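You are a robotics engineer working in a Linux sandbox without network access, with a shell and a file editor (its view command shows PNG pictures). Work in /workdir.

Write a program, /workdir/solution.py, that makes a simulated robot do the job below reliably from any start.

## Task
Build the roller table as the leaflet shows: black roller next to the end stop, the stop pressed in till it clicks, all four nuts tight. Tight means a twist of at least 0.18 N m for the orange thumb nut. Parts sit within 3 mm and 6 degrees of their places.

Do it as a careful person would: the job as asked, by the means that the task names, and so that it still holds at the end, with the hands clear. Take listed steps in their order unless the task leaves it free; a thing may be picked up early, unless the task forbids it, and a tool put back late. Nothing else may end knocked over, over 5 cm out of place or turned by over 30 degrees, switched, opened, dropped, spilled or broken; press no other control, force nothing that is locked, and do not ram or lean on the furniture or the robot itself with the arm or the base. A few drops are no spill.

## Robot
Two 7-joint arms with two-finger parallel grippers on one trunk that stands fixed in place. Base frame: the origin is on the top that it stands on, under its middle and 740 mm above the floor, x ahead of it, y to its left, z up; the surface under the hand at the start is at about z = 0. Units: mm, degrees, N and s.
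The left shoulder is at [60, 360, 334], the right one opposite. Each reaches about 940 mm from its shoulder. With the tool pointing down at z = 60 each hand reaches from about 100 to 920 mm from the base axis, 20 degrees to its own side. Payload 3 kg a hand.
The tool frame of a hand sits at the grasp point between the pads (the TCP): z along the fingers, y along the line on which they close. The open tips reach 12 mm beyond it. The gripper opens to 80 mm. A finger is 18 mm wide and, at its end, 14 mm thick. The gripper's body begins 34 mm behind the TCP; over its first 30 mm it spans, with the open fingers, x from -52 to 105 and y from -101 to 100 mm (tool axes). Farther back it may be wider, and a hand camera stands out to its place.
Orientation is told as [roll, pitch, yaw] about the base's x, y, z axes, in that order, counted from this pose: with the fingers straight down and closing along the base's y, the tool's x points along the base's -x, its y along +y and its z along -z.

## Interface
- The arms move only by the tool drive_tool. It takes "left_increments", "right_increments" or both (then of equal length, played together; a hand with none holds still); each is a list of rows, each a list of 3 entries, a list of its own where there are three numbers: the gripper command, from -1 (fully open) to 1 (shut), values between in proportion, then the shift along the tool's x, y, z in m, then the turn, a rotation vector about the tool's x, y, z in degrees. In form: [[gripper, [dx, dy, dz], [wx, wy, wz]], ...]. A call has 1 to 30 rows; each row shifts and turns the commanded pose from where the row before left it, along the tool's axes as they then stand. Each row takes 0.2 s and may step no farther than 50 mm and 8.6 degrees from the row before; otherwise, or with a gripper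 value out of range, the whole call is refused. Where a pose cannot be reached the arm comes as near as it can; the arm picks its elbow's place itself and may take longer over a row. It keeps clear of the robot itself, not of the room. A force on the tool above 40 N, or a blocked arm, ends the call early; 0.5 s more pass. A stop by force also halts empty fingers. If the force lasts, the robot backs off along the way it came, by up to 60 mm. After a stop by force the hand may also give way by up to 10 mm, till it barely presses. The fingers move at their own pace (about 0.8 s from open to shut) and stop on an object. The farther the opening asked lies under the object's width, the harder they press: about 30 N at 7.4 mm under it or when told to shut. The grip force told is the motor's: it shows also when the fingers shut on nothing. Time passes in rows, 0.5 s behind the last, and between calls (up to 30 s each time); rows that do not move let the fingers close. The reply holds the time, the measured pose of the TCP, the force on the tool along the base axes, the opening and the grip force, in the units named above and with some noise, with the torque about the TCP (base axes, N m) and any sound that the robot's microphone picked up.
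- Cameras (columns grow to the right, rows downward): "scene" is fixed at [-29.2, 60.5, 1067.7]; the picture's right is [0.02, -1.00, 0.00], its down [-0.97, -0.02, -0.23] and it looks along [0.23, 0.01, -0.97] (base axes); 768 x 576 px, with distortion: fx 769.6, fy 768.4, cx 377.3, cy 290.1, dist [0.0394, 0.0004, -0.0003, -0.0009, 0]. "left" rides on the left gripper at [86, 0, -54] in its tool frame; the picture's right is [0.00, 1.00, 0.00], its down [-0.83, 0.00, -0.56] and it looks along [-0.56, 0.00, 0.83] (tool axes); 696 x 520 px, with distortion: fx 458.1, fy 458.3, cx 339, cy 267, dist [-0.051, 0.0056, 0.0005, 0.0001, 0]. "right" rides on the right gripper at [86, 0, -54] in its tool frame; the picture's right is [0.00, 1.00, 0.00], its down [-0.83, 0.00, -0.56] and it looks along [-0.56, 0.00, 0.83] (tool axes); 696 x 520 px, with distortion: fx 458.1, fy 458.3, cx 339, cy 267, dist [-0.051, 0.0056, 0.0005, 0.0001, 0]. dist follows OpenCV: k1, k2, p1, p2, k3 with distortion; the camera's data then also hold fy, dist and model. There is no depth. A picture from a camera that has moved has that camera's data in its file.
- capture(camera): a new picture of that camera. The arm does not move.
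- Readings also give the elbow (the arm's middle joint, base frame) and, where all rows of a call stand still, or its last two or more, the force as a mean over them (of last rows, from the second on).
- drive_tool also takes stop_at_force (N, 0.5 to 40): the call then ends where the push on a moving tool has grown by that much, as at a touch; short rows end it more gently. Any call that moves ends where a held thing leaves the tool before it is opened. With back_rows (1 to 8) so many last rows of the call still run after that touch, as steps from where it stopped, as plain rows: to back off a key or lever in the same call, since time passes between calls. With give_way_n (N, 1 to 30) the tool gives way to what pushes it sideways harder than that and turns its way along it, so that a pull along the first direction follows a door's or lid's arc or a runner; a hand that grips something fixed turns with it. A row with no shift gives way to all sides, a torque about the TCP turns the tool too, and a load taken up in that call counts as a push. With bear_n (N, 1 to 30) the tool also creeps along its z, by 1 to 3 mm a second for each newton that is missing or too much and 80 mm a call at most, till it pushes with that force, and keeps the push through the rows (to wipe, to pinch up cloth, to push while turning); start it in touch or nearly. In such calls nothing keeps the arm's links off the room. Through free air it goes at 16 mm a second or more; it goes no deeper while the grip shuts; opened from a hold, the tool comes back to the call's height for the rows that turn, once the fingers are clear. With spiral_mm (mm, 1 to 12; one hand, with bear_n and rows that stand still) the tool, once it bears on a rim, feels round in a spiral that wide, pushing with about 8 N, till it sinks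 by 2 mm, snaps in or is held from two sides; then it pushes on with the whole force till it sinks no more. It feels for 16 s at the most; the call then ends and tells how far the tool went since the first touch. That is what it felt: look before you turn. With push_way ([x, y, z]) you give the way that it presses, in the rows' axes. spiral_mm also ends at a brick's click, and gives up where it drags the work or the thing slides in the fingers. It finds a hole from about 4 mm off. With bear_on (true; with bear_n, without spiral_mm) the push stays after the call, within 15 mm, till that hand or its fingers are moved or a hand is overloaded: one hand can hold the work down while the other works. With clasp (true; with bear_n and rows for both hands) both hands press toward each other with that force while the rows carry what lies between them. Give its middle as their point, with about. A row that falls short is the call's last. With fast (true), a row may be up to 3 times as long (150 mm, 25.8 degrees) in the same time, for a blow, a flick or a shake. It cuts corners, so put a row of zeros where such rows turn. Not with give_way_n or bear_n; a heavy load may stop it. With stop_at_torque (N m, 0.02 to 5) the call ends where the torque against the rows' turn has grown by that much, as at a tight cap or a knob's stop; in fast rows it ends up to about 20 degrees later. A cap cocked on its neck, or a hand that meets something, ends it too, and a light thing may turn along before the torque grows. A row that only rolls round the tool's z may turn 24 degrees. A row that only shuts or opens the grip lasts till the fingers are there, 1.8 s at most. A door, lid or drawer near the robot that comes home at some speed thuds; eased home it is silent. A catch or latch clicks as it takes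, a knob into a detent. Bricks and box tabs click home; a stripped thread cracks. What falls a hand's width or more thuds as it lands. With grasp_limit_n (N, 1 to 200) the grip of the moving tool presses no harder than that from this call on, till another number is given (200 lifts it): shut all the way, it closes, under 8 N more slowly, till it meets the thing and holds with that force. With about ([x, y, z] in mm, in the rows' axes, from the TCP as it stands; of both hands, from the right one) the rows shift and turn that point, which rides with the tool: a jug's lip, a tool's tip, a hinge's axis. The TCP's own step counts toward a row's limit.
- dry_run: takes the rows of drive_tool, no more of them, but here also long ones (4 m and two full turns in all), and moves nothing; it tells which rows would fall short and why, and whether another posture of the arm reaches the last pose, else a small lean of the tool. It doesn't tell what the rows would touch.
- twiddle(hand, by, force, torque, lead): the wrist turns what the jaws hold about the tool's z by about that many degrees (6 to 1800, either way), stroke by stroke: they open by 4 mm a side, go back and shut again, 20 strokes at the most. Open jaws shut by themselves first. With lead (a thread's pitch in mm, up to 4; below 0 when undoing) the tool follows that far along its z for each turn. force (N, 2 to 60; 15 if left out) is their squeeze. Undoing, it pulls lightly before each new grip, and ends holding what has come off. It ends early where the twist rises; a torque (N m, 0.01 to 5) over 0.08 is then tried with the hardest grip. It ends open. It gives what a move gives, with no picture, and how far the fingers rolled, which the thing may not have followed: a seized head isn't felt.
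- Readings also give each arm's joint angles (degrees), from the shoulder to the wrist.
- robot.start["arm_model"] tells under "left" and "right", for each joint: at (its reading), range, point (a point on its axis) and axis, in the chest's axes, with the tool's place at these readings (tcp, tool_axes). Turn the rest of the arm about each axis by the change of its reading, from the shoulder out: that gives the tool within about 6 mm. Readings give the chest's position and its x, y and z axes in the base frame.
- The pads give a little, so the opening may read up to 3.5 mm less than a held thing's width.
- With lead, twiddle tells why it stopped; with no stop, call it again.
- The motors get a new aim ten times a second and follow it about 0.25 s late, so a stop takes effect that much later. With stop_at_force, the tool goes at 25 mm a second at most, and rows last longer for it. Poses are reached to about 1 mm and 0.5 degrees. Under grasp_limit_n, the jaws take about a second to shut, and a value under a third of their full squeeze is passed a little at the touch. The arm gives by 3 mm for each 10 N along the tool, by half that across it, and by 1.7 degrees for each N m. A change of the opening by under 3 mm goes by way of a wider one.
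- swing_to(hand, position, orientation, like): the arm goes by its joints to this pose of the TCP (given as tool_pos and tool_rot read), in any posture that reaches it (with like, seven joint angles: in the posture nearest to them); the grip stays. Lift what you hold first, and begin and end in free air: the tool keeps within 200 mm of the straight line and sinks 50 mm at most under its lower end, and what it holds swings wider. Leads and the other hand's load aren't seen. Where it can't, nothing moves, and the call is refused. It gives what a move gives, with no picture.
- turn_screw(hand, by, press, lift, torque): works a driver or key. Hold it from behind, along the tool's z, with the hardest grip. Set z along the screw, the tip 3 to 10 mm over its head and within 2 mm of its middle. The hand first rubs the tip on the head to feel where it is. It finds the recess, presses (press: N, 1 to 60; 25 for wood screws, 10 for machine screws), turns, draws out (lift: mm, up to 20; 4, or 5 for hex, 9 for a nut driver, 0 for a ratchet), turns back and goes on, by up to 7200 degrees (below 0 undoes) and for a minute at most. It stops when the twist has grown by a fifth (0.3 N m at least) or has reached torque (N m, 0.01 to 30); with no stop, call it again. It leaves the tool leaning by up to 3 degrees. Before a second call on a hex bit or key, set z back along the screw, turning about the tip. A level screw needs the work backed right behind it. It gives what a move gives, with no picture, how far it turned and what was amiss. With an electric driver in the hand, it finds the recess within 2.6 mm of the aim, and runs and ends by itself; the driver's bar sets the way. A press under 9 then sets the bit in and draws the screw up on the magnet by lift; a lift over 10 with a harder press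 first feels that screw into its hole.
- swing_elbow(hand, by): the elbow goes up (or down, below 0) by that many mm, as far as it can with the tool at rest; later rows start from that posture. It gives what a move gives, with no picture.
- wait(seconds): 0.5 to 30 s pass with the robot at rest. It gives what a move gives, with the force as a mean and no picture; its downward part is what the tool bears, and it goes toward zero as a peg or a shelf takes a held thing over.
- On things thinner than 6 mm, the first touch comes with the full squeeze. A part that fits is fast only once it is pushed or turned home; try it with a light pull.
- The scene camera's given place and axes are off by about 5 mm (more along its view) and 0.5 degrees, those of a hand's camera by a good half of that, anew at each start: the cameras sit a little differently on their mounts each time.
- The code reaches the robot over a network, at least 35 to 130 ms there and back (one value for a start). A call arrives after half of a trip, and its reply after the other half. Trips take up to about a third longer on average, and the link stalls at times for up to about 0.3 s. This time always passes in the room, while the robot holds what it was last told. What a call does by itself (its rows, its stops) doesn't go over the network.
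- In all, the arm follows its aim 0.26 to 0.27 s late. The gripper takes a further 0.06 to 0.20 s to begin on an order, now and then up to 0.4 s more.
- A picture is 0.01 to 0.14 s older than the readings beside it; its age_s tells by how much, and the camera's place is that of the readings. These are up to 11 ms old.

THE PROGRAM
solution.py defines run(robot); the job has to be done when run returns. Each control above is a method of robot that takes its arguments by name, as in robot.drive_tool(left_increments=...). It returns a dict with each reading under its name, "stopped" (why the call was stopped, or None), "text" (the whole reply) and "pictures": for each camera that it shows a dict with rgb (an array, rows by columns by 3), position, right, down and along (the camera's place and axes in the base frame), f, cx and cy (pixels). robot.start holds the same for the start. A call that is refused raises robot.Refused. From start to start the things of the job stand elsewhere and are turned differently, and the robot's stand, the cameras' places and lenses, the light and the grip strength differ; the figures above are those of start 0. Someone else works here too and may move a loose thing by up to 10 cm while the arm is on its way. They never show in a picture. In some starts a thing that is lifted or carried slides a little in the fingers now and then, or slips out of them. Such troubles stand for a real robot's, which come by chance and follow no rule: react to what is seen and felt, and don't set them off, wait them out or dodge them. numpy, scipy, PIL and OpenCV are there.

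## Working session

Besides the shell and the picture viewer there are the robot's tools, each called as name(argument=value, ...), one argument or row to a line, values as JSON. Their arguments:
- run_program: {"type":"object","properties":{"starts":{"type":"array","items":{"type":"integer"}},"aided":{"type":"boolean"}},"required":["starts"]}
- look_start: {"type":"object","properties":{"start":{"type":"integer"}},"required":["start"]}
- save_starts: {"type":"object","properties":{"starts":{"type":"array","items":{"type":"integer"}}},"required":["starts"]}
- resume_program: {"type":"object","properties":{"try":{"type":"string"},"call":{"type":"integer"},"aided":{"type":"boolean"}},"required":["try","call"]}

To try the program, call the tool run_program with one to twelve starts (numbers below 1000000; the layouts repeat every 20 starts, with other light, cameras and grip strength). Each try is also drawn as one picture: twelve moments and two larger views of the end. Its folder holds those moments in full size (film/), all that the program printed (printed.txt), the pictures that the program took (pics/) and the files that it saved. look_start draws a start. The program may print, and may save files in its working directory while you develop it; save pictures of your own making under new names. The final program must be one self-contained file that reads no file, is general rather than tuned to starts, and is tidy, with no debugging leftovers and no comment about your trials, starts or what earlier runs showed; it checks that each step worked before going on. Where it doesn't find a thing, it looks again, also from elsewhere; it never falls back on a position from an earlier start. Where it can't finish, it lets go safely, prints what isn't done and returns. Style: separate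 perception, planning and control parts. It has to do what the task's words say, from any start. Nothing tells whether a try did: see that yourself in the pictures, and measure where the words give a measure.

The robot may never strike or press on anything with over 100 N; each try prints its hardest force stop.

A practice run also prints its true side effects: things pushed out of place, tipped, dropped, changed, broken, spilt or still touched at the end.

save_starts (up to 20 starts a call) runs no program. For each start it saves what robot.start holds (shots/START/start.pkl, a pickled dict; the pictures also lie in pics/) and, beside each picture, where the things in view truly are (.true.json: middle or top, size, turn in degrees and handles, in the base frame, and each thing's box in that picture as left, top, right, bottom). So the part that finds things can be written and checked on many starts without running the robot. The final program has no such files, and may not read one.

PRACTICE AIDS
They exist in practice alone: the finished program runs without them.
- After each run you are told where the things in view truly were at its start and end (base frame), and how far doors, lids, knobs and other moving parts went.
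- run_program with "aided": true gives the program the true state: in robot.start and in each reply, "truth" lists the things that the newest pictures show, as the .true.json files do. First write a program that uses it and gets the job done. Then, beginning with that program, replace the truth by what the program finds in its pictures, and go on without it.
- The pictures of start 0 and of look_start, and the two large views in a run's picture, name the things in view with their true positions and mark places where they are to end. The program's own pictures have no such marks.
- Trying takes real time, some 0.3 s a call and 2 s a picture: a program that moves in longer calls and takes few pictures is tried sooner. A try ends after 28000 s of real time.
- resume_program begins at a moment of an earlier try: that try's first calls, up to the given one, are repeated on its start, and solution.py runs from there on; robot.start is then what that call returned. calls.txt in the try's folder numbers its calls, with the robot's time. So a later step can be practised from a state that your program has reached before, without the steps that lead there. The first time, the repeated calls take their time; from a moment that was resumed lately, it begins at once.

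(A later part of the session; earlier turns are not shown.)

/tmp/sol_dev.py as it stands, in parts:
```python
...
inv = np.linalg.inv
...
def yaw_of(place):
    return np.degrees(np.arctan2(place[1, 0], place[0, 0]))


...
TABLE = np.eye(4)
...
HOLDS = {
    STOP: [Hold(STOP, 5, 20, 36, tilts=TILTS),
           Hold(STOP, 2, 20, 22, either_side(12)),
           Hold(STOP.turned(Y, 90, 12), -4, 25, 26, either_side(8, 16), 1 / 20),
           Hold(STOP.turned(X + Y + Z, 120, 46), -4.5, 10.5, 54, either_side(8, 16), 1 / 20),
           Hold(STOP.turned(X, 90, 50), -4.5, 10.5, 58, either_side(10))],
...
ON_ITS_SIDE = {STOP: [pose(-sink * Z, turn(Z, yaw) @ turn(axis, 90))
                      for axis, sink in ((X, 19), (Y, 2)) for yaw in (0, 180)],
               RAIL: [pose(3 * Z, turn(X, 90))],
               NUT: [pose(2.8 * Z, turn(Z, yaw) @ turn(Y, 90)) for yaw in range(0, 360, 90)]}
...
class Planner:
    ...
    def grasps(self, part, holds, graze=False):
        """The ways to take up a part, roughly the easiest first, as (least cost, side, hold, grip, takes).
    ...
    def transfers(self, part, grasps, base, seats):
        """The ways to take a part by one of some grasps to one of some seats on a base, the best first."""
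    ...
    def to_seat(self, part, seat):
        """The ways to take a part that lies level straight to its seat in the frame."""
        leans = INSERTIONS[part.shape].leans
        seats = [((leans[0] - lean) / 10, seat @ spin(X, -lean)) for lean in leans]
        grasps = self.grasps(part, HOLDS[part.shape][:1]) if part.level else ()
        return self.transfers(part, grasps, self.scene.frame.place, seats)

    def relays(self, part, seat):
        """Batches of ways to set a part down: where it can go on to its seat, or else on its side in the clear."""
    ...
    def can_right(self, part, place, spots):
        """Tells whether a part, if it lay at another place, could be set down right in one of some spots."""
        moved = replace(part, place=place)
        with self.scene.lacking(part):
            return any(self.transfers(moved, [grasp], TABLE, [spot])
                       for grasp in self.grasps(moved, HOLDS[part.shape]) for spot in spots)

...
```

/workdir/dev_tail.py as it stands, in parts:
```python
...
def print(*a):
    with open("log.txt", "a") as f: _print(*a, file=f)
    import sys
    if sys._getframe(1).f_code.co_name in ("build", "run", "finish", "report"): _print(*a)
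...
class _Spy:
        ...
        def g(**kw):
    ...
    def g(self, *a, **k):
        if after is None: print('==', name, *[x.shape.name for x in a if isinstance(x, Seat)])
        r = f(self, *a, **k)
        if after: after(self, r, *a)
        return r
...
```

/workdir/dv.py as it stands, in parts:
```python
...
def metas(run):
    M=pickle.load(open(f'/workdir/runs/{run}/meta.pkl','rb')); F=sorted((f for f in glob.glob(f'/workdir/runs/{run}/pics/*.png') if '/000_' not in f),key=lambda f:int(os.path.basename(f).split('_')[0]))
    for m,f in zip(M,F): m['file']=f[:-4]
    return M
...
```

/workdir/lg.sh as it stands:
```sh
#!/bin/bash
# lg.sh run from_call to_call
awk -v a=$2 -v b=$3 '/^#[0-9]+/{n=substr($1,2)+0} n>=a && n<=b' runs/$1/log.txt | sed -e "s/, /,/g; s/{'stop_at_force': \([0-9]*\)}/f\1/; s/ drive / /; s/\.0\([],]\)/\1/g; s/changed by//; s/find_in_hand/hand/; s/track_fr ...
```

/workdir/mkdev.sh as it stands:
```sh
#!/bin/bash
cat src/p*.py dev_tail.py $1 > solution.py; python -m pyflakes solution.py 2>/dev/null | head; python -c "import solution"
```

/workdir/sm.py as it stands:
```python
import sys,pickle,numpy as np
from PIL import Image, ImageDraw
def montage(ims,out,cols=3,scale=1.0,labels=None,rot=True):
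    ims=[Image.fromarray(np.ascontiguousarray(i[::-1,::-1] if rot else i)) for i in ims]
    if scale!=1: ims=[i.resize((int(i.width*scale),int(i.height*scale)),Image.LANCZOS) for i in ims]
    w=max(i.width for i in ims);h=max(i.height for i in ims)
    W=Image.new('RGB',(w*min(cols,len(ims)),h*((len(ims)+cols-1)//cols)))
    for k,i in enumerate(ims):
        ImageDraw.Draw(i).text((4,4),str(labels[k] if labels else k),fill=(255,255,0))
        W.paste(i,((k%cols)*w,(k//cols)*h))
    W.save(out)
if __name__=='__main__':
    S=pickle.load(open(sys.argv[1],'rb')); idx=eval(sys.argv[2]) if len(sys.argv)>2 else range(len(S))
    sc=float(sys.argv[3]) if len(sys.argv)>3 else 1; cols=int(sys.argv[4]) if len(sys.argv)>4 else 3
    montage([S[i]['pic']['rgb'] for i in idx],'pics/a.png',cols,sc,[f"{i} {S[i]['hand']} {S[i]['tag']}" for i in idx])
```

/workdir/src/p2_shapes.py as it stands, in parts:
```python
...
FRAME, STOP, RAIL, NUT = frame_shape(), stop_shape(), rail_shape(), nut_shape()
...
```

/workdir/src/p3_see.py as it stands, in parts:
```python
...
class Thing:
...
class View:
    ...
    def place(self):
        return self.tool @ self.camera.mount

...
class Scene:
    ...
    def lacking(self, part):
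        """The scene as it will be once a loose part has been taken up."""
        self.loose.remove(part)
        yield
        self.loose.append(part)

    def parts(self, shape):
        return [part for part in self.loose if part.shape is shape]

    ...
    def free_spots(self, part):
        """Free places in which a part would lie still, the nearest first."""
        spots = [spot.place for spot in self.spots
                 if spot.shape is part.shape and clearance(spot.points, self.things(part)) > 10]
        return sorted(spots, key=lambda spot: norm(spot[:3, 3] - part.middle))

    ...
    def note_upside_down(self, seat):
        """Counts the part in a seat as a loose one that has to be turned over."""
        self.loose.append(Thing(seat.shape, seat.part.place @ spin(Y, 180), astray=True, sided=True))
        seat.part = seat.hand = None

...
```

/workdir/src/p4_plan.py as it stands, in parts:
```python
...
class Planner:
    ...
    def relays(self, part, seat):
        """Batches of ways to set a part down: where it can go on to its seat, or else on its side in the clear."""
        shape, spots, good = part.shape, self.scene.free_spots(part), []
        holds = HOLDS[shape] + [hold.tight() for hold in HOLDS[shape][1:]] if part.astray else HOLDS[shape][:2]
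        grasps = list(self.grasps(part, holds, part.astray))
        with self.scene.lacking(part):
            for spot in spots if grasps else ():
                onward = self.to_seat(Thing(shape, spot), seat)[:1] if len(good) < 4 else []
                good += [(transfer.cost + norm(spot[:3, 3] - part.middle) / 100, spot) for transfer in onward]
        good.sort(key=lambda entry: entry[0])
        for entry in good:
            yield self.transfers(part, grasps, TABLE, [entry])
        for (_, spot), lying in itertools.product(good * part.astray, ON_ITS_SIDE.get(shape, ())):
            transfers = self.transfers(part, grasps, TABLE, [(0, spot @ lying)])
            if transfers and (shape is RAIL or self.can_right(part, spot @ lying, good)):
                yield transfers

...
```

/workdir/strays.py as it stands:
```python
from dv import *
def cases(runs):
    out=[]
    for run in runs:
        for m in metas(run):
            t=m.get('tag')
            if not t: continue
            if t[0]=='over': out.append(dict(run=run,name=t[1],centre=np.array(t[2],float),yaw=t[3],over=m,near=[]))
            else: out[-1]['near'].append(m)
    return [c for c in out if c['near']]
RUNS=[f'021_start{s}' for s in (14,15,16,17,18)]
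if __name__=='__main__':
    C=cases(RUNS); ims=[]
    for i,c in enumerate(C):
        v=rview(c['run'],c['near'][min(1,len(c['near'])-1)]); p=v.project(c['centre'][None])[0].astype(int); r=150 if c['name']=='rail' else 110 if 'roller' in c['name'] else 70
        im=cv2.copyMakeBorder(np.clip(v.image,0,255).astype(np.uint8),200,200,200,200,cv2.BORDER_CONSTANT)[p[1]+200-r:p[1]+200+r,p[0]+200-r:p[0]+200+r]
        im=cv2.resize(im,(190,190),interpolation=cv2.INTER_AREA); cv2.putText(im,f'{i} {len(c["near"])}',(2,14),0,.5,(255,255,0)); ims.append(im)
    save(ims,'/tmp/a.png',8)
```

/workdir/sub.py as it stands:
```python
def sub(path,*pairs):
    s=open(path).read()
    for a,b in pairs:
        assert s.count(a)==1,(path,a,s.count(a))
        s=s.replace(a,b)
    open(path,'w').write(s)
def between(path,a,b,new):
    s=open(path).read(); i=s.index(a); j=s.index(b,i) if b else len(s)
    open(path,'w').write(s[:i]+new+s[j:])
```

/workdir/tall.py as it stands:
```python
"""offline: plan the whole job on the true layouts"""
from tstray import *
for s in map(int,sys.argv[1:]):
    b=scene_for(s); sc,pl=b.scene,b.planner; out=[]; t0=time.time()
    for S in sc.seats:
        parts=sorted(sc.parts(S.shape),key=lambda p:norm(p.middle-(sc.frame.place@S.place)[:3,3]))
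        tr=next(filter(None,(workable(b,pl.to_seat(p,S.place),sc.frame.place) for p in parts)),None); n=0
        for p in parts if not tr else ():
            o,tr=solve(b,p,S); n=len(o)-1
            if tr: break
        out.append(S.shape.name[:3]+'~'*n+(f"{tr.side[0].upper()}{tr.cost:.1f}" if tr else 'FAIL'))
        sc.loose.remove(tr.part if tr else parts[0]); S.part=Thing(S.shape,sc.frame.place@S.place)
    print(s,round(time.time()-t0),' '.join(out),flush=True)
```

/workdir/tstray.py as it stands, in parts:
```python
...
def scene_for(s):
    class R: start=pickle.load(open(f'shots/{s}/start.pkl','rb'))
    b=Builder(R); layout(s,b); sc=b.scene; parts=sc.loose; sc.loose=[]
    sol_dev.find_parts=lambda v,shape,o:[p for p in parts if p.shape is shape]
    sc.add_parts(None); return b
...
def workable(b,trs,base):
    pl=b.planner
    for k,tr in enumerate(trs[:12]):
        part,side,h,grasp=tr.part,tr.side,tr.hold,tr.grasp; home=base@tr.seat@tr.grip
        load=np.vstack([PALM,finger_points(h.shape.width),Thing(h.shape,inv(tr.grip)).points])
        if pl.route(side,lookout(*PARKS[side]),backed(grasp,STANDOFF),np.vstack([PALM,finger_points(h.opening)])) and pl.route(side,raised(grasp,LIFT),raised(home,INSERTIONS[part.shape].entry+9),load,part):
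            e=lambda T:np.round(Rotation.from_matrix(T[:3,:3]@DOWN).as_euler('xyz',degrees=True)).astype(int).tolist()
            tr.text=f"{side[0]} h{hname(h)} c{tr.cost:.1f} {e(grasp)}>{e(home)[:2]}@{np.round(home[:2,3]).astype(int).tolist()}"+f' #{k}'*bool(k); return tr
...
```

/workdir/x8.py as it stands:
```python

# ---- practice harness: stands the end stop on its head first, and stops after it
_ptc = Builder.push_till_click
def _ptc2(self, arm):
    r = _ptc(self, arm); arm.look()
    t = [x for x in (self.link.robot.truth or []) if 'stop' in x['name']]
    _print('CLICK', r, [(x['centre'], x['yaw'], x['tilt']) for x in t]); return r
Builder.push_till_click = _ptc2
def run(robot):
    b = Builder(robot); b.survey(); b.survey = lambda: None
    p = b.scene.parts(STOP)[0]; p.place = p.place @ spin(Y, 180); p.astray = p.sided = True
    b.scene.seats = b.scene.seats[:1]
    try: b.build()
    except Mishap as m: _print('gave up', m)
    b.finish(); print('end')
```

```bash
cd /workdir; sed -i 's/raised(grasp,LIFT)/lifted(grasp,part)/' tstray.py; (python tall.py 0 1 2 3 4 5 6 7 8 9 > /tmp/a.txt &  python tall.py 10 11 12 13 14 15 16 17 18 19 > /tmp/b.txt; wait); cat /tmp/a.txt /tmp/b.txt; cat tstray.py
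```

```text
0 43 endR2.5 blaR4.1 silL0.2 silL8.9 silL8.0 silL5.5 silL2.1 raiL1.7 raiR0.9 nut~R1.0 nut~R1.0 nut~R1.0 nut~R1.0
1 45 endR2.5 blaR4.1 silL1.6 silL7.7 silL6.3 silL4.1 silL2.6 raiL1.2 raiR0.9 nut~R0.9 nut~R0.9 nut~R0.9 nut~R0.9
2 45 endR2.6 blaR4.1 silR3.6 silL9.9 silL9.0 silL7.6 silL5.7 raiL2.1 raiR1.0 nut~R1.0 nut~R1.0 nut~R1.0 nut~R1.8
3 47 endR2.5 blaR4.1 silR3.6 silL9.5 silL8.7 silL7.4 silL4.9 raiL2.1 raiR1.0 nut~R1.0 nut~R1.0 nut~R1.0 nut~R2.9
4 45 endR2.1 blaR3.3 silL16.1 silL9.6 silL8.4 silL4.8 silL2.8 raiL1.7 raiR0.9 nut~R1.0 nut~R1.0 nut~R1.0 nut~R1.0
5 47 endR2.1 blaR3.5 silL3.5 silL9.4 silL7.1 silL5.7 silL4.5 raiL1.6 raiR0.9 nut~R1.0 nut~R0.8 nut~R1.0 nut~R0.8
6 41 endR2.5 blaR4.1 silL0.0 silL6.6 silL6.4 silL3.7 silL1.6 raiL7.5 raiR0.9 nut~R0.9 nut~R3.2 nut~R0.9 nut~R0.9
7 44 endR2.6 blaR4.1 silR8.3 silL10.1 silL9.6 silL7.3 silL2.7 raiL2.2 raiR1.0 nut~R1.0 nut~R1.0 nut~R1.0 nut~R1.0
8 47 endR2.6 blaR4.2 silR4.1 silL9.0 silL8.7 silL6.3 silL1.9 raiR1.0 raiL3.5 nut~R0.9 nut~L0.3 nut~R0.9 nut~R0.9
9 41 endR2.6 blaR4.1 silL0.3 silL6.8 silL5.9 silL5.9 silL5.0 raiL1.4 raiR3.0 nut~R0.9 nut~R0.9 nut~R0.9 nut~R1.1
10 44 endR2.5 blaR4.1 silR6.0 silL13.5 silL8.9 silL5.9 silL3.8 raiL2.2 raiR0.9 nut~R0.9 nut~R0.9 nut~R0.9 nut~R0.9
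11 44 endR2.6 blaR4.2 silL1.3 silL7.9 silL7.4 silL4.6 silL1.4 raiR1.0 raiL2.4 nut~R1.0 nut~R1.0 nut~R1.0 nut~R1.0
12 44 endR2.5 blaR4.1 silL0.4 silL7.8 silL8.1 silL6.6 silL3.8 raiL2.2 raiR1.0 nut~R1.0 nut~R1.0 nut~R1.0 nut~R1.0
13 45 endR2.5 blaR4.0 silL0.2 silL9.5 silL8.5 silL5.9 silL2.6 raiL1.8 raiR0.9 nut~R0.9 nut~R0.9 nut~R0.9 nut~R0.9
14 45 endR2.5 blaR4.1 silL0.4 silL8.9 silL6.8 silL9.9 silL3.7 raiL1.9 raiR0.9 nut~R1.0 nut~R1.0 nut~R1.0 nut~R1.0
15 46 endR2.5 blaR4.1 silR4.1 silL10.2 silL7.3 silL6.0 silL4.5 raiL1.7 raiR0.9 nut~R0.9 nut~R0.9 nut~R0.9 nut~R0.9
16 45 endR2.6 blaR4.1 silR2.1 silL9.3 silL9.1 silL6.6 silL1.8 raiR1.0 raiL3.4 nut~R1.0 nut~R1.0 nut~R1.0 nut~R1.0
17 44 endR2.6 blaR4.2 silR5.2 silL8.7 silL7.8 silL4.8 silL2.2 raiL1.5 raiR1.0 nut~R1.0 nut~R1.0 nut~R1.0 nut~R1.0
18 45 endR2.5 blaR3.8 silL3.2 silL8.2 silL6.8 silL4.5 silL3.0 raiL1.4 raiR0.9 nut~R0.9 nut~R0.9 nut~R0.9 nut~R0.9
19 42 endR2.6 blaR4.1 silL0.5 silL10.1 silL7.0 silL4.5 silL4.0 raiL1.6 raiR1.0 nut~R1.0 nut~R1.0 nut~R1.0 nut~R1.0
"""offline: plan the recovery of each recorded stray on its own"""
from tplan import *
from strays import cases, RUNS
def scene_for(s):
    class R: start=pickle.load(open(f'shots/{s}/start.pkl','rb'))
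    b=Builder(R); layout(s,b); sc=b.scene; parts=sc.loose; sc.loose=[]
    sol_dev.find_parts=lambda v,shape,o:[p for p in parts if p.shape is shape]
    sc.add_parts(None); return b
def hname(h): return next(f"{i}"+"t"*(x is not h) for i,x in enumerate(HOLDS[h.shape.kind]) if x is h or h.cost==2.5 and x.shape is h.shape and x.tips+1.5==h.tips)
def workable(b,trs,base):
    pl=b.planner
    for k,tr in enumerate(trs[:12]):
        part,side,h,grasp=tr.part,tr.side,tr.hold,tr.grasp; home=base@tr.seat@tr.grip
        load=np.vstack([PALM,finger_points(h.shape.width),Thing(h.shape,inv(tr.grip)).points])
        if pl.route(side,lookout(*PARKS[side]),backed(grasp,STANDOFF),np.vstack([PALM,finger_points(h.opening)])) and pl.route(side,lifted(grasp,part),raised(home,INSERTIONS[part.shape].entry+9),load,part):
            e=lambda T:np.round(Rotation.from_matrix(T[:3,:3]@DOWN).as_euler('xyz',degrees=True)).astype(int).tolist()
            tr.text=f"{side[0]} h{hname(h)} c{tr.cost:.1f} {e(grasp)}>{e(home)[:2]}@{np.round(home[:2,3]).astype(int).tolist()}"+f' #{k}'*bool(k); return tr
def solve(b,part,seat):
    sc,pl,out=b.scene,b.planner,[]
    for _ in range(5):
        tr=workable(b,pl.to_seat(part,seat.place),sc.frame.place)
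        if tr: return out+['DIRECT '+tr.text],tr
        tr=next(filter(None,(workable(b,t,TABLE) for t in pl.relays(part,seat.place))),None)
        if not tr: return out+['FAIL'],None
        out.append(tr.text); P=tr.seat@inv(tr.hold.shape.lean); sh=part.shape
        if sh is RAIL: P=at(P[0,3]-15*(abs(P[2,2])<.5),P[1,3],P[2,3]-3*(abs(P[2,2])<.5),yaw_of(P))
        if sh is NUT: P=at(*P[:3,3]) if P[2,2]>.7 else at(*P[:3,3],np.degrees(np.arctan2(P[1,2],P[0,2])))@spin(Y,90)
        part.place=max((P@l for l in sh.likes),key=lambda p:p[2,2]-abs(p[2,1]))
    return out+['LOOP'],None
def advance(b,kind,n=0):
    """build everything before the n-th seat of that kind; returns that seat, with one part of the kind taken away"""
    sc=b.scene; seat=[s for s in sc.seats if s.shape is kind][n]
    for s in sc.seats:
        sc.loose.remove(min(sc.parts(s.shape),key=lambda p:norm(p.middle-(sc.frame.place@s.place)[:3,3])))
        if s is seat: return seat
        s.part=Thing(s.shape,sc.frame.place@s.place); s.fast=True
if __name__=='__main__':
    C=cases(RUNS)
    for i in [int(a) for a in sys.argv[2:]] or range(int(sys.argv[1]),len(C),2):
        c=C[i]; kind=SH[c['name']]; b=scene_for(int(c['run'][-2:])); t0=time.time(); seat=advance(b,kind)
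        b.scene.frame.place=rview(c['run'],c['over']).frame.place
        P=pickle.load(open(f'/tmp/stray{i}.pkl','rb')); turns=kind.likes if kind.round is None else [spin(kind.round,a) for a in range(360)]
        part=Thing(kind,max((P@t for t in turns),key=lambda p:p[2,2]-abs(p[2,1])),True)
        if kind is NUT and clearance(part.middle[None],[b.scene.frame])<40 or kind is RAIL and part.middle[2]>30 or clearance(part.points,b.scene.things())<-3: print(i,'skip'); continue
        b.scene.loose=[p for p in b.scene.loose if norm(p.middle-part.middle)>100 or i not in (8,31,10,12)]
        b.scene.loose.append(part); up=np.round(part.place[2,:3],2)
        print(i,kind.name[:6],up,' | '.join(solve(b,part,seat)[0]),f'{time.time()-t0:.0f}s',flush=True)
```

```bash
cd /workdir; ./mkdev.sh x8.py
```

```text
(no output)
```

run_program(
  starts=[1,8],
  aided=true,
)

```text
start 1: the program ran to its end; ended at 436 s after 108 calls; force stops 0; side effects: none; picture: runs/030_start1/film.png
truly, at the start (base frame, mm): roller table frame middle [283.0, 136.0, 36.0], turned -91.0 degrees; silver roller middle [289.0, 537.0, 21.0], turned -89.0 degrees; silver roller middle [290.0, 473.0, 21.0], turned -89.0 degrees; silver roller middle [291.0, 409.0, 21.0], turned -89.0 degrees; silver roller middle [293.0, 345.0, 21.0], turned -89.0 degrees; silver roller middle [230.0, -76.0, 21.0], turned -90.0 degrees; black brake roller middle [230.0, -136.0, 21.0], turned -90.0 degrees; purple guide rail middle [357.0, 442.0, 14.0], turned -89.0 degrees; purple guide rail middle [329.0, -176.0, 14.0], turned -90.0 degrees; orange thumb nut middle [205.0, -231.0, 16.0], turned -90.0 degrees; orange thumb nut middle [205.0, -286.0, 16.0], turned -90.0 degrees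; orange thumb nut middle [261.0, -231.0, 16.0], turned -90.0 degrees; orange thumb nut middle [261.0, -286.0, 16.0], turned -90.0 degrees; pink end stop middle [233.0, -182.0, 33.0], turned -90.0 degrees; leaflet middle [544.0, 137.0, 133.0], turned -90.0 degrees; right parts board of the roller table middle [263.0, -176.0, 8.0], turned -90.0 degrees
truly, at the end (base frame, mm): roller table frame middle [283.0, 136.0, 36.0], turned -91.0 degrees; silver roller middle [289.0, 537.0, 21.0], turned -89.0 degrees; silver roller middle [290.0, 473.0, 21.0], turned -89.0 degrees; silver roller middle [291.0, 409.0, 21.0], turned -89.0 degrees; silver roller middle [293.0, 345.0, 21.0], turned -89.0 degrees; silver roller middle [230.0, -76.0, 21.0], turned -90.0 degrees; black brake roller middle [230.0, -136.0, 21.0], turned -90.0 degrees; purple guide rail middle [357.0, 442.0, 14.0], turned -89.0 degrees; purple guide rail middle [302.0, -162.0, 14.0], turned -97.0 degrees; orange thumb nut middle [205.0, -231.0, 16.0], turned -90.0 degrees; orange thumb nut middle [205.0, -286.0, 16.0], turned -90.0 degrees; orange thumb nut middle [261.0, -231.0, 16.0], turned -90.0 degrees; orange thumb nut middle [261.0, -286.0, 16.0], turned -90.0 degrees; pink end stop middle [280.0, 8.0, 55.0], turned 89.0 degrees; left parts board of the roller table middle [291.0, 441.0, 8.0], turned -89.0 degrees; green cloth middle [458.0, -706.0, 15.0]
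CLICK False [([280.0, 9.0, 55.0], 89.0, 180)]
CLICK False [([280.0, 9.0, 55.0], 89.0, 179)]
end stop: the end stop does not click this way up
end stop: no end stop can be reached
end stop: no end stop can be reached
end stop: no end stop can be reached
end stop: no end stop can be reached
end stop: no end stop can be reached
end stop: no end stop can be reached
end stop: no end stop can be reached
gave up no end stop can be reached
end

start 8: the program ran to its end; ended at 236 s after 99 calls; force stops 0; side effects: none; picture: runs/030_start8/film.png
truly, at the start (base frame, mm): roller table frame middle [296.0, 133.0, 36.0], turned -104.0 degrees; silver roller middle [256.0, 484.0, 21.0], turned -86.0 degrees; silver roller middle [260.0, 420.0, 21.0], turned -86.0 degrees; silver roller middle [264.0, 356.0, 21.0], turned -86.0 degrees; silver roller middle [230.0, -76.0, 21.0], turned -90.0 degrees; black brake roller middle [230.0, -136.0, 21.0], turned -90.0 degrees; purple guide rail middle [324.0, 456.0, 14.0], turned -86.0 degrees; purple guide rail middle [329.0, -176.0, 14.0], turned -90.0 degrees; orange thumb nut middle [205.0, -231.0, 16.0], turned -90.0 degrees; orange thumb nut middle [205.0, -286.0, 16.0], turned -90.0 degrees; orange thumb nut middle [261.0, -231.0, 16.0], turned -90.0 degrees; orange thumb nut middle [261.0, -286.0, 16.0], turned -90.0 degrees; pink end stop middle [233.0, -182.0, 33.0], turned -90.0 degrees; leaflet middle [517.0, 216.0, 133.0], turned -88.0 degrees; right parts board of the roller table middle [263.0, -176.0, 8.0], turned -90.0 degrees; left parts board of the roller table middle [258.0, 452.0, 8.0], turned -86.0 degrees
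truly, at the end (base frame, mm): roller table frame middle [296.0, 133.0, 36.0], turned -104.0 degrees; silver roller middle [252.0, 547.0, 21.0], turned -86.0 degrees; silver roller middle [256.0, 484.0, 21.0], turned -86.0 degrees; silver roller middle [260.0, 420.0, 21.0], turned -86.0 degrees; silver roller middle [264.0, 356.0, 21.0], turned -86.0 degrees; silver roller middle [230.0, -76.0, 21.0], turned -90.0 degrees; black brake roller middle [230.0, -136.0, 21.0], turned -90.0 degrees; purple guide rail middle [324.0, 456.0, 14.0], turned -86.0 degrees; purple guide rail middle [328.0, -176.0, 14.0], turned -89.0 degrees; orange thumb nut middle [205.0, -231.0, 16.0], turned -90.0 degrees; orange thumb nut middle [205.0, -286.0, 16.0], turned -90.0 degrees; orange thumb nut middle [261.0, -231.0, 16.0], turned -90.0 degrees; orange thumb nut middle [261.0, -286.0, 16.0], turned -90.0 degrees; pink end stop middle [265.0, 9.0, 55.0], turned 76.0 degrees; left parts board of the roller table middle [258.0, 452.0, 8.0], turned -86.0 degrees; green cloth middle [458.0, -706.0, 15.0]
end stop: the end stop slipped out of the fingers
CLICK True [([265.0, 9.0, 55.0], 76.0, 0)]
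end
```

```bash
cd /workdir; ./lg.sh 030_start1 27 100 250 | grep -v "^   fit refit \(sil\|bla\|nut\)\|look$\|bear_n\|plan None 0"| head -70; ./lg.sh 030_start8 36 66 200 | grep -v "^   fit refit \(sil\|bla\|nut\|rail\)\|look$\|scene\|plan None 0"
```

```text
#27 60.1 r9  [319.3,40.5,158.4] [-0.2,34.2,0] F [0,0.2,0] T 0.03 gap 79.9 q [19,125,35]  
   scene fra:283,150,0/-92 lea:448,137,0/-90 end:233,-182,33/-179 rai:329,-176,14/90 nut:205,-286,18/0 nut:205,-231,18/0 nut:261,-286,18/106 nut:261,-231,18/180 bla:230,-136,21/0 sil:230,-76,21/0 rai:357,443,14/91 sil:289,537,21/1 sil:292,409,21/1 si
== build_in end stop
== relay
#29 dry every row is in reach
   plan (0,'right',4.4,[233,-182,33],[-13,0,16.9],[0,-32,0],[404,-256,23],90,(12,2),[0,-32,-179]) 8
#30 87.9 r30  [272.6,-182.1,92.7] [0.1,-31.9,-179.2] F [0.1,-0.3,-0.2] T 0.03 gap 21.7 q [25,159,-166]  
   fit refit end stop [-0.47,0.05,0.25,-0,-0,0] 0.74 74
#32 91.5 r14 f6 [245.8,-182.6,49.7] [0.1,-31.9,-179.3] F [-0.2,0.7,-0.4] T 0.0 gap 21.7 q [26,162,-166]  
#33 92.5 r1  [245.9,-182.5,49.7] [0.1,-31.9,-179.3] F [-0.7,-0.3,-0.1] T -0.01 gap 11.6 q [26,162,-166]  
#34 94.1 r5  [245.7,-182.4,69.1] [0.1,-31.9,-179.3] F [0.3,0.4,-0.8] T 0.0 gap 11.6 q [26,163,-166]  
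== put_down
#35 100.1 r25  [404,-240.1,60.4] [0.1,58.1,89.9] F [0.1,-0.3,-0.8] T -0.01 gap 11.6 q [15,136,-11]  
   fit hand end stop [0.93,0.09,0.02,0,0.1,-0.02] 0.85 34
#37 101.5 r2  [403.9,-239.3,43.4] [0.1,58.1,89.9] F [0.2,-0.7,-0.9] T 0.02 gap 11.6 q [14,134,-10]  
#38 103.7 r13 f3 [404.5,-239,36.1] [0.1,58.1,89.9] F [-0.8,0.1,0.8] T 0.01 gap 11.6 q [14,134,-9] row 8: touch 
#39 105.3 r1  [403.9,-239.4,36] [0.1,58.1,89.9] F [0.3,-0.7,-0.2] T 0.01 gap 21.6 q [14,134,-9]  
#40 107.5 r8  [404.1,-216.3,63.9] [0.1,58.1,89.9] F [0.3,-0.2,-0.4] T -0.01 gap 21.6 q [16,133,-12]  
== relay
#41 dry every row is in reach
   plan (0,'right',6.4,[404,-256,23],[9.7,0,10.1],[0,57,0],[404,-256,25],90,(12,-4),[-0,57,-90]) 8
#42 118.4 r30  [390,-290.7,106.9] [3.4,55.6,-75.1] F [0.5,0.8,0] T 0.01 gap 25.5 q [0,153,17]  
#43 120.0 r5  [404.7,-307.6,60.6] [-0.3,57,-90.4] F [-1.4,-0.5,-0.7] T -0.03 gap 25.5 q [-0,150,13]  
   fit refit end stop [-0.34,0.59,0.19,-0,-0,-0] 0.86 74
#45 123.6 r14 f6 [403.1,-266.2,32.3] [-0.3,57,-90.4] F [-0.4,0.1,-0.6] T 0.01 gap 25.5 q [4,149,9]  
#46 124.8 r1  [403.1,-266.2,32.2] [0.6,57.1,-89.7] F [-0.6,-0.1,0.7] T 0.01 gap 11.8 q [4,149,8]  
#47 126.4 r5  [403.3,-266.3,51.9] [0.6,57.1,-89.7] F [0.4,0.6,0.2] T 0.01 gap 11.8 q [4,151,11]  
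== put_down
#48 133.2 r30  [386,-251.5,72.8] [42.9,-12.5,58.5] F [-0.1,-0.1,-0.8] T 0.0 gap 11.8 q [11,145,-89]  
#49 138.6 r24  [413.2,-256.7,58.8] [0.1,-33,179.8] F [0.1,-0.5,0.7] T 0.0 gap 11.8 q [20,139,-167]  
   fit hand end stop [0.88,0.11,-0.2,0,-4.64,-0.02] 0.8 30
#51 140.0 r2  [413.2,-255.6,42.1] [-0.2,-28.3,180] F [0.1,-0.4,-1] T -0.01 gap 11.8 q [20,142,-166]  
#52 141.7 r13 f3 [413.3,-256.4,37.5] [-0.2,-28.3,180] F [0.1,-0.7,1] T 0.01 gap 11.8 q [20,142,-166] row 5: touch 
#53 142.7 r1  [413.2,-256.4,37.4] [-0.2,-28.3,180] F [0.4,0.3,-1] T -0.03 gap 25.5 q [20,142,-166]  
#54 145.1 r9  [426.2,-255.7,76.6] [-0.2,-28.3,180] F [-0.1,-0.5,-1.3] T -0.03 gap 25.5 q [21,140,-167]  
#55 dry every row is in reach
   plan (0,'right',0.5,[404,-256,25],[0,0,17],[0,0,0],[142,0,55],0,(12,5),[0,-0,180]) 10
#56 148.0 r8  [404.4,-256.2,92.6] [0.1,0.2,-179.9] F [-0.1,-0.1,-1.1] T -0.02 gap 35.6 q [22,163,-162]  
   fit refit end stop [-1.16,0.02,-0,-0,0,-0.4] 0.95 74
#58 151.6 r14 f6 [402.8,-256.6,42.2] [0.1,0.1,179.6] F [0.4,-0.2,-0.4] T 0.02 gap 35.6 q [10,161,-146]  
#59 152.8 r1  [402.8,-256.6,42.2] [0.1,0.1,179.6] F [-0.1,0.5,-0.2] T -0.03 gap 11.6 q [10,161,-146]  
#60 154.4 r5  [402.7,-256.7,62] [0.1,0.1,179.6] F [-0.5,0,-0.5] T 0.01 gap 11.6 q [17,162,-151]  
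== insert
#61 157.8 r13  [277.4,8.1,94.7] [-0.1,-0.3,178.5] F [-0.2,0,-0.9] T 0.03 gap 11.6 q [38,150,-106]  
   fit hand end stop [0.27,0.12,-0.03,-0,0.34,-0.07] 0.77 46
   fit frame [0.18,0.08,-0,0,0,0] 0.93 205
#63 159.3 r3  [279.4,7.2,91.2] [-0.1,-0.3,178.5] F [0.2,-0.7,-0.6] T 0.02 gap 11.6 q [37,150,-105]  
#64 160.4 r2  [279.4,8.2,89.1] [-0.1,-0.2,178.5] F [-0.7,0.2,0.1] T 0.0 gap 11.6 q [36,150,-104]  
#65 164.3 r23 f5 [279.7,8,72.1] [-0.1,-0.3,178.5] F [0.9,-0.1,-0.4] T -0.02 gap 11.6 q [32,149,-100] row 17: touch 
   height -0.13
#72 174.6 r1  [280.3,8.5,69.1] [0,0.1,178.5] F [0.8,0.2,-0.1] T -0.05 gap 21.8 q [31,149,-99]  
#73 177.0 r9  [279.2,7.3,102.2] [0,0.1,178.5] F [-0.9,0.1,0.5] T -0.01 gap 21.8 q [40,151,-107]  
#74 178.2 r3  [280.5,9.4,110.9] [0.1,-0.5,178.6] F [-0.4,0.1,0.3] T 0.01 gap 21.8 q [41,150,-110]  
   fit frame [0,-0.08,-0,0,0,-0] 0.92 271
   fit check_seat end stop [0.8,0.37,-0,-0,-0,-0] 0.97 60
== press_in end stop
#76 180.4 swing r0  [280.5,9.6,111] [0.4,-0.5,178.6] F [0.8,0.7,-0.2] T -0.01 gap 21.8 q [3,150,-119]  
#77 182.1 r4  [279.5,7.7,112] [-0.2,-0.1,178.6] F [-1.3,-0.2,0.3] T 0.01 gap 35.6 q [3,151,-119]  
   fit frame [-0.04,0.18,-0,0,0,0.03] 0.93 259
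   fit check_seat end stop [0.62,0.28,-0,-0,0,-0] 0.97 60
#79 183.4 r1  [279.5,7.7,112] [-0.2,-0.1,178.6] F [0.2,0.1,0.5] T 0.02 gap 0.1 q [3,151,-119]  
#80 184.8 r3  [279.3,7.6,99.5] [-0.2,-0.1,178.6] F [0.5,-0.9,0.2] T 0.02 gap 0.1 q [4,151,-119]  
#81 187.6 r18 f5 [279.8,8.2,92.3] [-0.2,-0.1,178.6] F [0.4,-0.3,-0.3] T -0.02 gap 0.1 q [4,151,-119] row 11: touch 
#88 197.4 r5  [279.5,7.3,109.3] [-0.2,-0.1,178.6] F [0.1,-1.1,0.7] T 0.0 gap 0.1 q [4,151,-119]  
#89 198.6 r3  [280.1,9.8,122.7] [-0.2,-0.1,178.6] F [0,0.2,0.3] T -0.04 gap 0.1 q [5,151,-119]  
end stop: the end stop does not click this way up
== recover
#90 205.4 r30  [345.6,-7.2,260.9] [15.6,17.7,49.4] F [-1,0.2,-0.3] T 0.01 gap 79.9 q [-1,128,-9]  
#91 207.7 r8  [349.3,-20.2,340.7] [-0.1,33.8,-0.4] F [0,0.3,0] T -0.01 gap 79.9 q [-3,119,35]  
   fit frame [0.18,0.53,0,0,0,-0.06] 0.82 565
   fit refit end stop [0.18,0.24,-0.34,0,0,0] 0.61 74
#37 93.9 r13 f6 [245.8,-182.7,50.1] [0.1,-40.1,-178.4] F [0.8,0.2,0.6] T -0.02 gap 22.4 q [24,157,-166]  
#38 95.1 r1  [245.4,-182.6,50.1] [0.1,-39.7,-178.4] F [-0.6,0.8,-0.8] T -0.05 gap 11.3 q [25,157,-166]  
#39 96.8 r5  [246,-181.7,69.9] [0.1,-40,-178.4] F [-0.4,-0.4,0.2] T -0.01 gap 11.3 q [26,158,-167]  
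== put_down
#40 102.6 r26  [388.8,-95.1,72.3] [-0.2,50.3,179.9] F [-0.1,-0.2,-0.5] T -0.02 gap 0.4 q [28,153,-20] row 26: the held thing left the tool 
end stop: the end stop slipped out of the fingers
== recover
#41 103.6 r1  [388.9,-95.2,72.3] [-0.2,50.4,179.9] F [0.2,-1.1,0.7] T 0.02 gap 4.0 q [28,153,-20]  
#42 106.0 r9  [367.1,-94.6,104.5] [-0.2,50.3,179.9] F [-0.4,0.7,-0.3] T 0.0 gap 4.0 q [30,157,-22]  
#43 113.5 r30  [482.4,-155.3,275.6] [-18.3,25.7,14.6] F [0.4,1,-0.5] T -0.03 gap 79.8 q [22,115,17]  
#44 115.7 r8  [470.5,-99.3,339.9] [0.3,34,0.2] F [0.6,0.4,0.5] T 0.0 gap 79.8 q [20,106,26]  
   fit frame [-0.08,-0.29,0,0,0,-0.05] 0.87 481
== inspect
#46 118.6 r10  [407.5,-166.4,146.8] [0.1,34.2,-0.1] F [0.4,-0.7,0.2] T 0.01 gap 79.8 q [18,134,17]  
#48 122.2 r14  [358,-142.3,150.6] [-0.2,4.9,-69.8] F [0.7,0.5,-0.1] T -0.02 gap 79.8 q [24,162,90]  
#50 125.4 r12  [340.6,-166.3,151] [0,4.9,-0.1] F [0.6,0.7,-0.2] T 0.0 gap 79.8 q [15,164,25]  
#52 128.5 r12  [358.7,-190,150.4] [-0.1,5.1,70.1] F [-0.1,0.5,-0.1] T -0.02 gap 79.8 q [7,164,-36]  
   stray end stop [368,-166,20] -> ([368,-166.5,10.5],[0.04,0.98,0.18],-97) 5
== build_in end stop
== relay
#54 dry every row is in reach
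   plan (0,'right',9.9,[368,-166,10],[18.2,0,10.1],[0,50,0],[404,-96,25],90,(46,-4.5),[3,40,175]) 10
#55 145.6 r18  [321.3,-157.6,62.4] [2.6,40,174.6] F [-0.6,-1.1,0] T 0.02 gap 54.3 q [22,163,-19]  
   fit refit end stop [-0.07,-0.82,0.16,0,0,-0] 0.91 74
#57 149.1 r14 f6 [351.9,-164.6,22.4] [2.6,40.1,174.5] F [0.6,-1,0.4] T 0.01 gap 54.3 q [18,157,-15]  
#58 150.8 r1  [352,-164.7,22.5] [2.7,39.7,174.6] F [-0.2,-0.3,-0.2] T -0.01 gap 45.5 q [18,157,-15]  
#59 152.4 r5  [352,-164.6,42.4] [2.7,39.7,174.6] F [-0.4,0,-0.8] T 0.02 gap 45.5 q [19,159,-18]  
== put_down
#60 159.3 r30  [403,-105.1,92.8] [0,-40.1,90.1] F [-0.5,0.5,0.5] T 0.03 gap 45.5 q [37,150,-148]  
#61 160.5 r3  [403.3,-105,67.9] [0.2,-40.3,90.2] F [0,-1.1,-1.1] T -0.01 gap 45.5 q [38,147,-154]  
#62 162.4 swing r0  [403.3,-104.8,68.2] [0.5,-40,90.1] F [-0.5,0.5,-1.1] T 0.0 gap 45.5 q [1,148,-152]  
#63 163.4 r2  [404.4,-106.3,66.6] [-0.1,-40.5,90.1] F [0.3,0.1,-0.5] T 0.04 gap 45.5 q [1,148,-154]  
   fit hand end stop [-0.12,-0.25,0.23,0,-0.19,0.59] 0.85 46
#65 164.7 r2  [403.1,-106.3,48.9] [0.5,-40,89.6] F [0.9,-0.5,0] T 0.0 gap 45.5 q [2,146,-156]  
#66 166.7 r13 f3 [404.8,-105.8,43.3] [0.6,-40.1,89.6] F [-0.3,1,0.3] T -0.02 gap 45.5 q [1,146,-157] row 7: touch 
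```

```bash
cd /workdir; ./lg.sh 030_start1 91 94 400 | cut -c1-330; cat > v.py <<'E'
from dv import *
ims=[]
for m in metas('030_start1'):
    t=[x for x in (m['truth'] or []) if 'rail' in x['name'] and x['centre'][1]<0]
    if t: print(m['n'],t[0]['centre'],t[0]['yaw'])
E
python v.py
```

```text
#91 207.7 r8  [349.3,-20.2,340.7] [-0.1,33.8,-0.4] F [0,0.3,0] T -0.01 gap 79.9 q [-3,119,35]  
#92 look
   fit frame [0.18,0.53,0,0,0,-0.06] 0.82 565
   fit refit rail [0.9,-0.03,-0,-0,-0,-0.22] 0.12 154
   fit refit nut [-0.1,0.33,-0,-0,0,0] 0.9 96
   fit refit nut [-0.2,0.48,-0,-0,0,0] 0.88 96
   fit refit nut [0.25,0.05,-0,0,0,0] 0.85 97
   fit refit nut [-0.11,-0.18,-0,0,-0,0] 0.84 96
   fit refit black [-0.11,0.59,-0,0,0,0.17] 0.93 155
   fit refit silver [-0.11,0.07,-0,-0,-0,-0.02] 0.9 154
   fit refit end stop [-0.2,0.94,-0.15,0,0,-0] 0.92 24
   scene fra:284,150,0/-92 lea:448,137,0/-90 nut:205,-286,18/0 nut:205,-230,18/0 nut:261,-286,18/106 nut:261,-231,18/180 bla:230,-136,21/0 sil:230,-76,21/0 rai:357,443,14/91 sil:289,537,21/1 sil:292,409,21/1 sil:290,473,21/1 sil:293,346,21/1 end:280,8,55/179 [[0.44,-1.72,2.29,-0.18,0.11,0.03],[0.33,1.5,2.08,-0.02,-0.08,0.04]]
== build_in end stop
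   plan None 0
== relay
   plan None 0
   plan None 0
   plan None 0
   plan None 0
end stop: no end stop can be reached
== recover
#93 242.0 r18  [379.5,-540.5,340.9] [-0.2,34.2,0.1] F [0,-1,0.5] T -0.02 gap 79.9 q [-36,128,-13]  
#94 244.0 swing r0  [379.5,-540.3,340.6] [0,34.2,0.2] F [0.7,-0.2,0.2] T -0.01 gap 79.9 q [-1,129,-20]  
5 [329.0, -176.0, 14.0] -90.0
7 [329.0, -176.0, 14.0] -90.0
9 [329.0, -176.0, 14.0] -90.0
11 [329.0, -176.0, 14.0] -90.0
13 [329.0, -176.0, 14.0] -90.0
15 [329.0, -176.0, 14.0] -90.0
18 [329.0, -176.0, 14.0] -90.0
20 [329.0, -176.0, 14.0] -90.0
22 [329.0, -176.0, 14.0] -90.0
24 [329.0, -176.0, 14.0] -90.0
26 [329.0, -176.0, 14.0] -90.0
28 [329.0, -176.0, 14.0] -90.0
31 [329.0, -176.0, 14.0] -90.0
36 [329.0, -176.0, 14.0] -90.0
44 [302.0, -162.0, 14.0] -97.0
50 [302.0, -162.0, 14.0] -97.0
57 [302.0, -162.0, 14.0] -97.0
62 [302.0, -162.0, 14.0] -97.0
71 [302.0, -162.0, 14.0] -97.0
75 [302.0, -162.0, 14.0] -97.0
78 [302.0, -162.0, 14.0] -97.0
87 [302.0, -162.0, 14.0] -97.0
92 [302.0, -162.0, 14.0] -97.0
97 [302.0, -162.0, 14.0] -97.0
99 [302.0, -162.0, 14.0] -97.0
101 [302.0, -162.0, 14.0] -97.0
103 [302.0, -162.0, 14.0] -97.0
105 [302.0, -162.0, 14.0] -97.0
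107 [302.0, -162.0, 14.0] -97.0
```

```bash
cd /workdir; cat > v.py <<'E'
from tstray import *
import time
for s in map(int,sys.argv[1:]):
    b=scene_for(s); sc=b.scene; seat=sc.seats[0]; sc.loose.remove(sc.parts(STOP)[0])
    seat.part=Thing(STOP,sc.frame.place@seat.place); sc.note_upside_down(seat); part=sc.loose[-1]; out=[]; t0=time.time()
    for k in range(4):
        t=workable(b,b.planner.to_seat(part,seat.place),sc.frame.place)
        if t: out.append('DIRECT '+t.text); break
        t=next(filter(None,(workable(b,x,TABLE) for x in b.planner.relays(part,seat.place))),None)
        if not t: out.append('FAIL'); break
        out.append(t.text); part.place=t.seat@inv(t.stance)
    print(s,' | '.join(out),round(time.time()-t0),flush=True)
E
(python v.py 0 1 2 3 > /tmp/a.txt &  python v.py 4 6 8 9 > /tmp/b.txt; wait); cat /tmp/a.txt /tmp/b.txt; cp v.py tflip.py
```

```text
0 l h1 c3.3 [0, -40, 180]>[0, 50]@[463, -100] | r h2 c3.0 [0, -24, -180]>[0, 66]@[469, -100] #1 | DIRECT l h0 c0.0 [0, 0, 0]>[0, 0]@[297, -2] 33
1 l h1 c13.2 [0, -40, 179]>[0, 50]@[387, -256] | r h2 c4.9 [0, -24, -180]>[0, 66]@[404, -267] | DIRECT r h0 c1.2 [0, 0, 90]>[0, 0]@[281, 8] 25
2 l h1 c7.6 [0, -40, -173]>[0, 50]@[387, -96] | r h2 c4.4 [0, -24, -180]>[0, 66]@[404, -107] | DIRECT r h0 c0.7 [0, 0, 90]>[0, 0]@[267, 7] 32
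3 FAIL 30
4 l h1 c9.3 [0, -40, 177]>[0, 50]@[396, -262] | r h2 c4.8 [0, -24, 178]>[0, 66]@[413, -273] | DIRECT r h0 c1.1 [0, 0, 88]>[0, 0]@[258, -5] 20
6 l h1 c8.6 [0, -24, 176]>[0, 66]@[462, -256] | r h2 c4.4 [0, -24, -180]>[0, 66]@[479, -267] | DIRECT r h0 c0.7 [0, 0, -90]>[0, 0]@[301, 15] 18
8 l h1 c7.7 [0, -40, 166]>[0, 50]@[387, -96] | r h2 c9.2 [0, -24, -180]>[0, 66]@[404, -107] | DIRECT l h0 c0.6 [0, 0, -90]>[0, 0]@[265, 8] 32
9 FAIL 23
```

```bash
cd /workdir; cat > v.py <<'E'
from tstray import *
for s in map(int,sys.argv[1:]):
    b=scene_for(s); sc=b.scene; pl=b.planner; seat=sc.seats[0]; sc.loose.remove(sc.parts(STOP)[0])
    seat.part=Thing(STOP,sc.frame.place@seat.place); sc.note_upside_down(seat); part=sc.loose[-1]
    G=list(pl.grasps(part,HOLDS[STOP],True)); spots=sc.free_spots(part)
    with sc.lacking(part): good=[(0,x) for x in spots if pl.to_seat(Thing(STOP,x),seat.place)]
    print(s,sc.frame.middle,sc.leaflet.middle,[(g[:2,3].round().tolist(),round(yaw_of(g))) for _,g in good])
    for sp in spots:
        o=[]
        for ly in ON_ITS_SIDE[STOP][2:]:
            ts=pl.transfers(part,G,TABLE,[(0,sp@ly)]); w=workable(b,ts,TABLE)
            o.append((len(ts),w and w.text,bool(ts) and pl.can_right(part,sp@ly,good[:4]),bool(ts) and pl.can_right(part,sp@ly,good)))
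        print('  ',sp[:2,3].round(),round(yaw_of(sp)),o,flush=True)
E
(python v.py 3 > /tmp/a.txt &  python v.py 9 > /tmp/b.txt; wait); cat /tmp/a.txt /tmp/b.txt
```

```text
3 [254.82 156.45   0.  ] [401.03 236.09   0.  ] [([404.0, -96.0], -90), ([404.0, -96.0], 0), ([479.0, -96.0], -90), ([479.0, -96.0], 0), ([404.0, -256.0], -90), ([404.0, -256.0], 0), ([479.0, -256.0], -90), ([479.0, -256.0], 0), ([393.0, 542.0], -88), ([393.0, 542.0], 2), ([468.0, 544.0], -88), ([468.0, 544.0], 2)]
   [404. -96.] -90 [(0, None, False, False), (1, 'r h1 c6.9 [0, -24, -175]>[0, 66]@[404, -113]', False, False)]
   [404. -96.] 0 [(0, None, False, False), (0, None, False, False)]
   [479. -96.] -90 [(0, None, False, False), (1, 'r h1 c6.9 [0, -24, -175]>[0, 66]@[479, -113]', False, False)]
   [479. -96.] 0 [(2, 'l h1 c6.2 [0, -24, -175]>[0, 66]@[462, -96]', False, False), (0, None, False, False)]
   [ 404. -256.] -90 [(2, 'l h1 c7.0 [0, -24, -175]>[0, 66]@[404, -239]', True, True), (1, 'r h1 c6.9 [0, -24, -175]>[0, 66]@[404, -273]', True, True)]
   [ 404. -256.] 0 [(0, None, False, False), (0, None, False, False)]
   [ 479. -256.] -90 [(0, None, False, False), (1, 'r h1 c6.9 [0, -24, -175]>[0, 66]@[479, -273]', False, False)]
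   [ 479. -256.] 0 [(1, 'l h1 c6.2 [0, -24, -175]>[0, 66]@[462, -256]', True, True), (0, None, False, False)]
   [393. 542.] -88 [(0, None, False, False), (0, None, False, False)]
   [393. 542.] 2 [(0, None, False, False), (0, None, False, False)]
   [468. 544.] -88 [(0, None, False, False), (0, None, False, False)]
   [468. 544.] 2 [(1, 'l h1 c6.2 [0, -24, -175]>[0, 66]@[452, 544]', True, True), (0, None, False, False)]
9 [269.42 146.25   0.  ] [412.44  30.43   0.  ] [([404.0, -256.0], -90), ([479.0, -256.0], -90), ([432.0, 370.0], -93), ([432.0, 370.0], -3), ([507.0, 366.0], -93), ([507.0, 366.0], -3), ([440.0, 530.0], -93), ([440.0, 530.0], -3), ([515.0, 526.0], -93), ([515.0, 526.0], -3)]
   [ 404. -256.] -90 [(0, None, False, False), (2, 'r h1 c6.8 [0, -24, -169]>[0, 66]@[404, -273]', False, False)]
   [ 404. -256.] 0 [(0, None, False, False), (0, None, False, False)]
   [ 479. -256.] -90 [(0, None, False, False), (2, 'r h1 c6.8 [0, -24, -169]>[0, 66]@[479, -273]', False, False)]
   [ 479. -256.] 0 [(0, None, False, False), (0, None, False, False)]
   [432. 370.] -93 [(2, 'l h1 c7.1 [0, -24, -169]>[0, 66]@[433, 387]', False, False), (0, None, False, False)]
   [432. 370.] -3 [(0, None, False, False), (0, None, False, False)]
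   [507. 366.] -93 [(2, 'l h1 c7.1 [0, -24, -169]>[0, 66]@[507, 383]', False, False), (0, None, False, False)]
   [507. 366.] -3 [(0, None, False, False), (0, None, False, False)]
   [440. 530.] -93 [(0, None, False, False), (2, 'l h1 c6.8 [0, -24, -169]>[0, 66]@[439, 513]', False, True)]
   [440. 530.] -3 [(0, None, False, False), (0, None, False, False)]
   [515. 526.] -93 [(0, None, False, False), (1, 'l h1 c7.2 [0, -32, -169]>[0, 58]@[514, 509]', False, True)]
   [515. 526.] -3 [(2, 'l h1 c6.3 [0, -24, -169]>[0, 66]@[498, 527]', False, False), (0, None, False, False)]
```

```bash
cd /workdir; python - <<'E'
from sub import sub
sub('src/p4_plan.py',("if len(good) < 4 else []","if len(good) < 4 or shape is STOP else []"))
E
(python tflip.py 3 5 7 10 12 14 > /tmp/a.txt &  python tflip.py 9 11 13 15 17 19 > /tmp/b.txt; wait); cat /tmp/a.txt /tmp/b.txt
```

```text
3 l h1 c6.2 [0, -24, -175]>[0, 66]@[462, -256] | r h2 c4.4 [0, -24, -180]>[0, 66]@[479, -267] | DIRECT r h0 c0.7 [0, 0, 90]>[0, 0]@[267, 15] 51
5 l h1 c8.8 [0, -40, -176]>[0, 50]@[402, -250] | r h2 c4.8 [0, -24, -178]>[0, 66]@[419, -260] | DIRECT r h0 c1.0 [0, 0, 92]>[0, 0]@[274, 8] 34
7 l h1 c3.4 [0, -40, 172]>[0, 50]@[462, -256] | r h2 c4.4 [0, -24, -180]>[0, 66]@[479, -267] | DIRECT r h0 c0.7 [0, 0, -90]>[0, 0]@[247, 9] 43
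10 l h1 c7.6 [0, -40, 177]>[0, 50]@[387, -96] | r h2 c7.4 [0, -24, -180]>[0, 66]@[404, -107] | DIRECT l h0 c0.7 [0, 0, -90]>[0, 0]@[251, 12] 49
12 l h1 c7.5 [0, -24, -175]>[0, 66]@[462, -96] | r h2 c3.0 [0, -24, -180]>[0, 66]@[468, -96] #1 | DIRECT l h0 c0.0 [0, 0, 0]>[0, 0]@[291, -1] 43
14 l h1 c5.0 [0, -40, -176]>[0, 50]@[462, -96] | r h2 c3.0 [0, -24, -180]>[0, 66]@[468, -96] #1 | DIRECT l h0 c0.0 [0, 0, 0]>[0, 0]@[287, 5] 45
9 l h1 c6.8 [0, -24, -169]>[0, 66]@[439, 513] | l h2 c11.5 [0, -24, -93]>[0, 66]@[504, 527] | DIRECT l h0 c0.1 [0, 0, -3]>[0, 0]@[297, 7] 53
11 l h1 c3.4 [0, -40, 172]>[0, 50]@[462, -256] | r h2 c4.4 [0, -24, -180]>[0, 66]@[479, -267] | DIRECT r h0 c0.7 [0, 0, -90]>[0, 0]@[284, 4] 53
13 l h1 c3.4 [0, -40, -177]>[0, 50]@[462, -256] | r h2 c4.5 [0, -24, -180]>[0, 66]@[479, -267] | DIRECT r h0 c0.7 [0, 0, 90]>[0, 0]@[303, 12] 44
15 l h1 c3.4 [0, -40, -178]>[0, 50]@[462, -256] | r h2 c4.5 [0, -24, -180]>[0, 66]@[479, -267] | DIRECT r h0 c0.7 [0, 0, 90]>[0, 0]@[260, 2] 56
17 l h1 c3.4 [0, -40, 171]>[0, 50]@[462, -256] | r h2 c4.4 [0, -24, -180]>[0, 66]@[479, -267] | DIRECT r h0 c0.7 [0, 0, -90]>[0, 0]@[253, 6] 44
19 l h1 c7.3 [0, -24, -171]>[0, 66]@[481, 530] | l h2 c7.1 [0, -24, 179]>[0, 66]@[487, 530] | DIRECT l h0 c0.1 [0, 0, -1]>[0, 0]@[311, 12] 51
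```

```bash
cd /workdir; ./mkdev.sh x8.py
```

```text
(no output)
```

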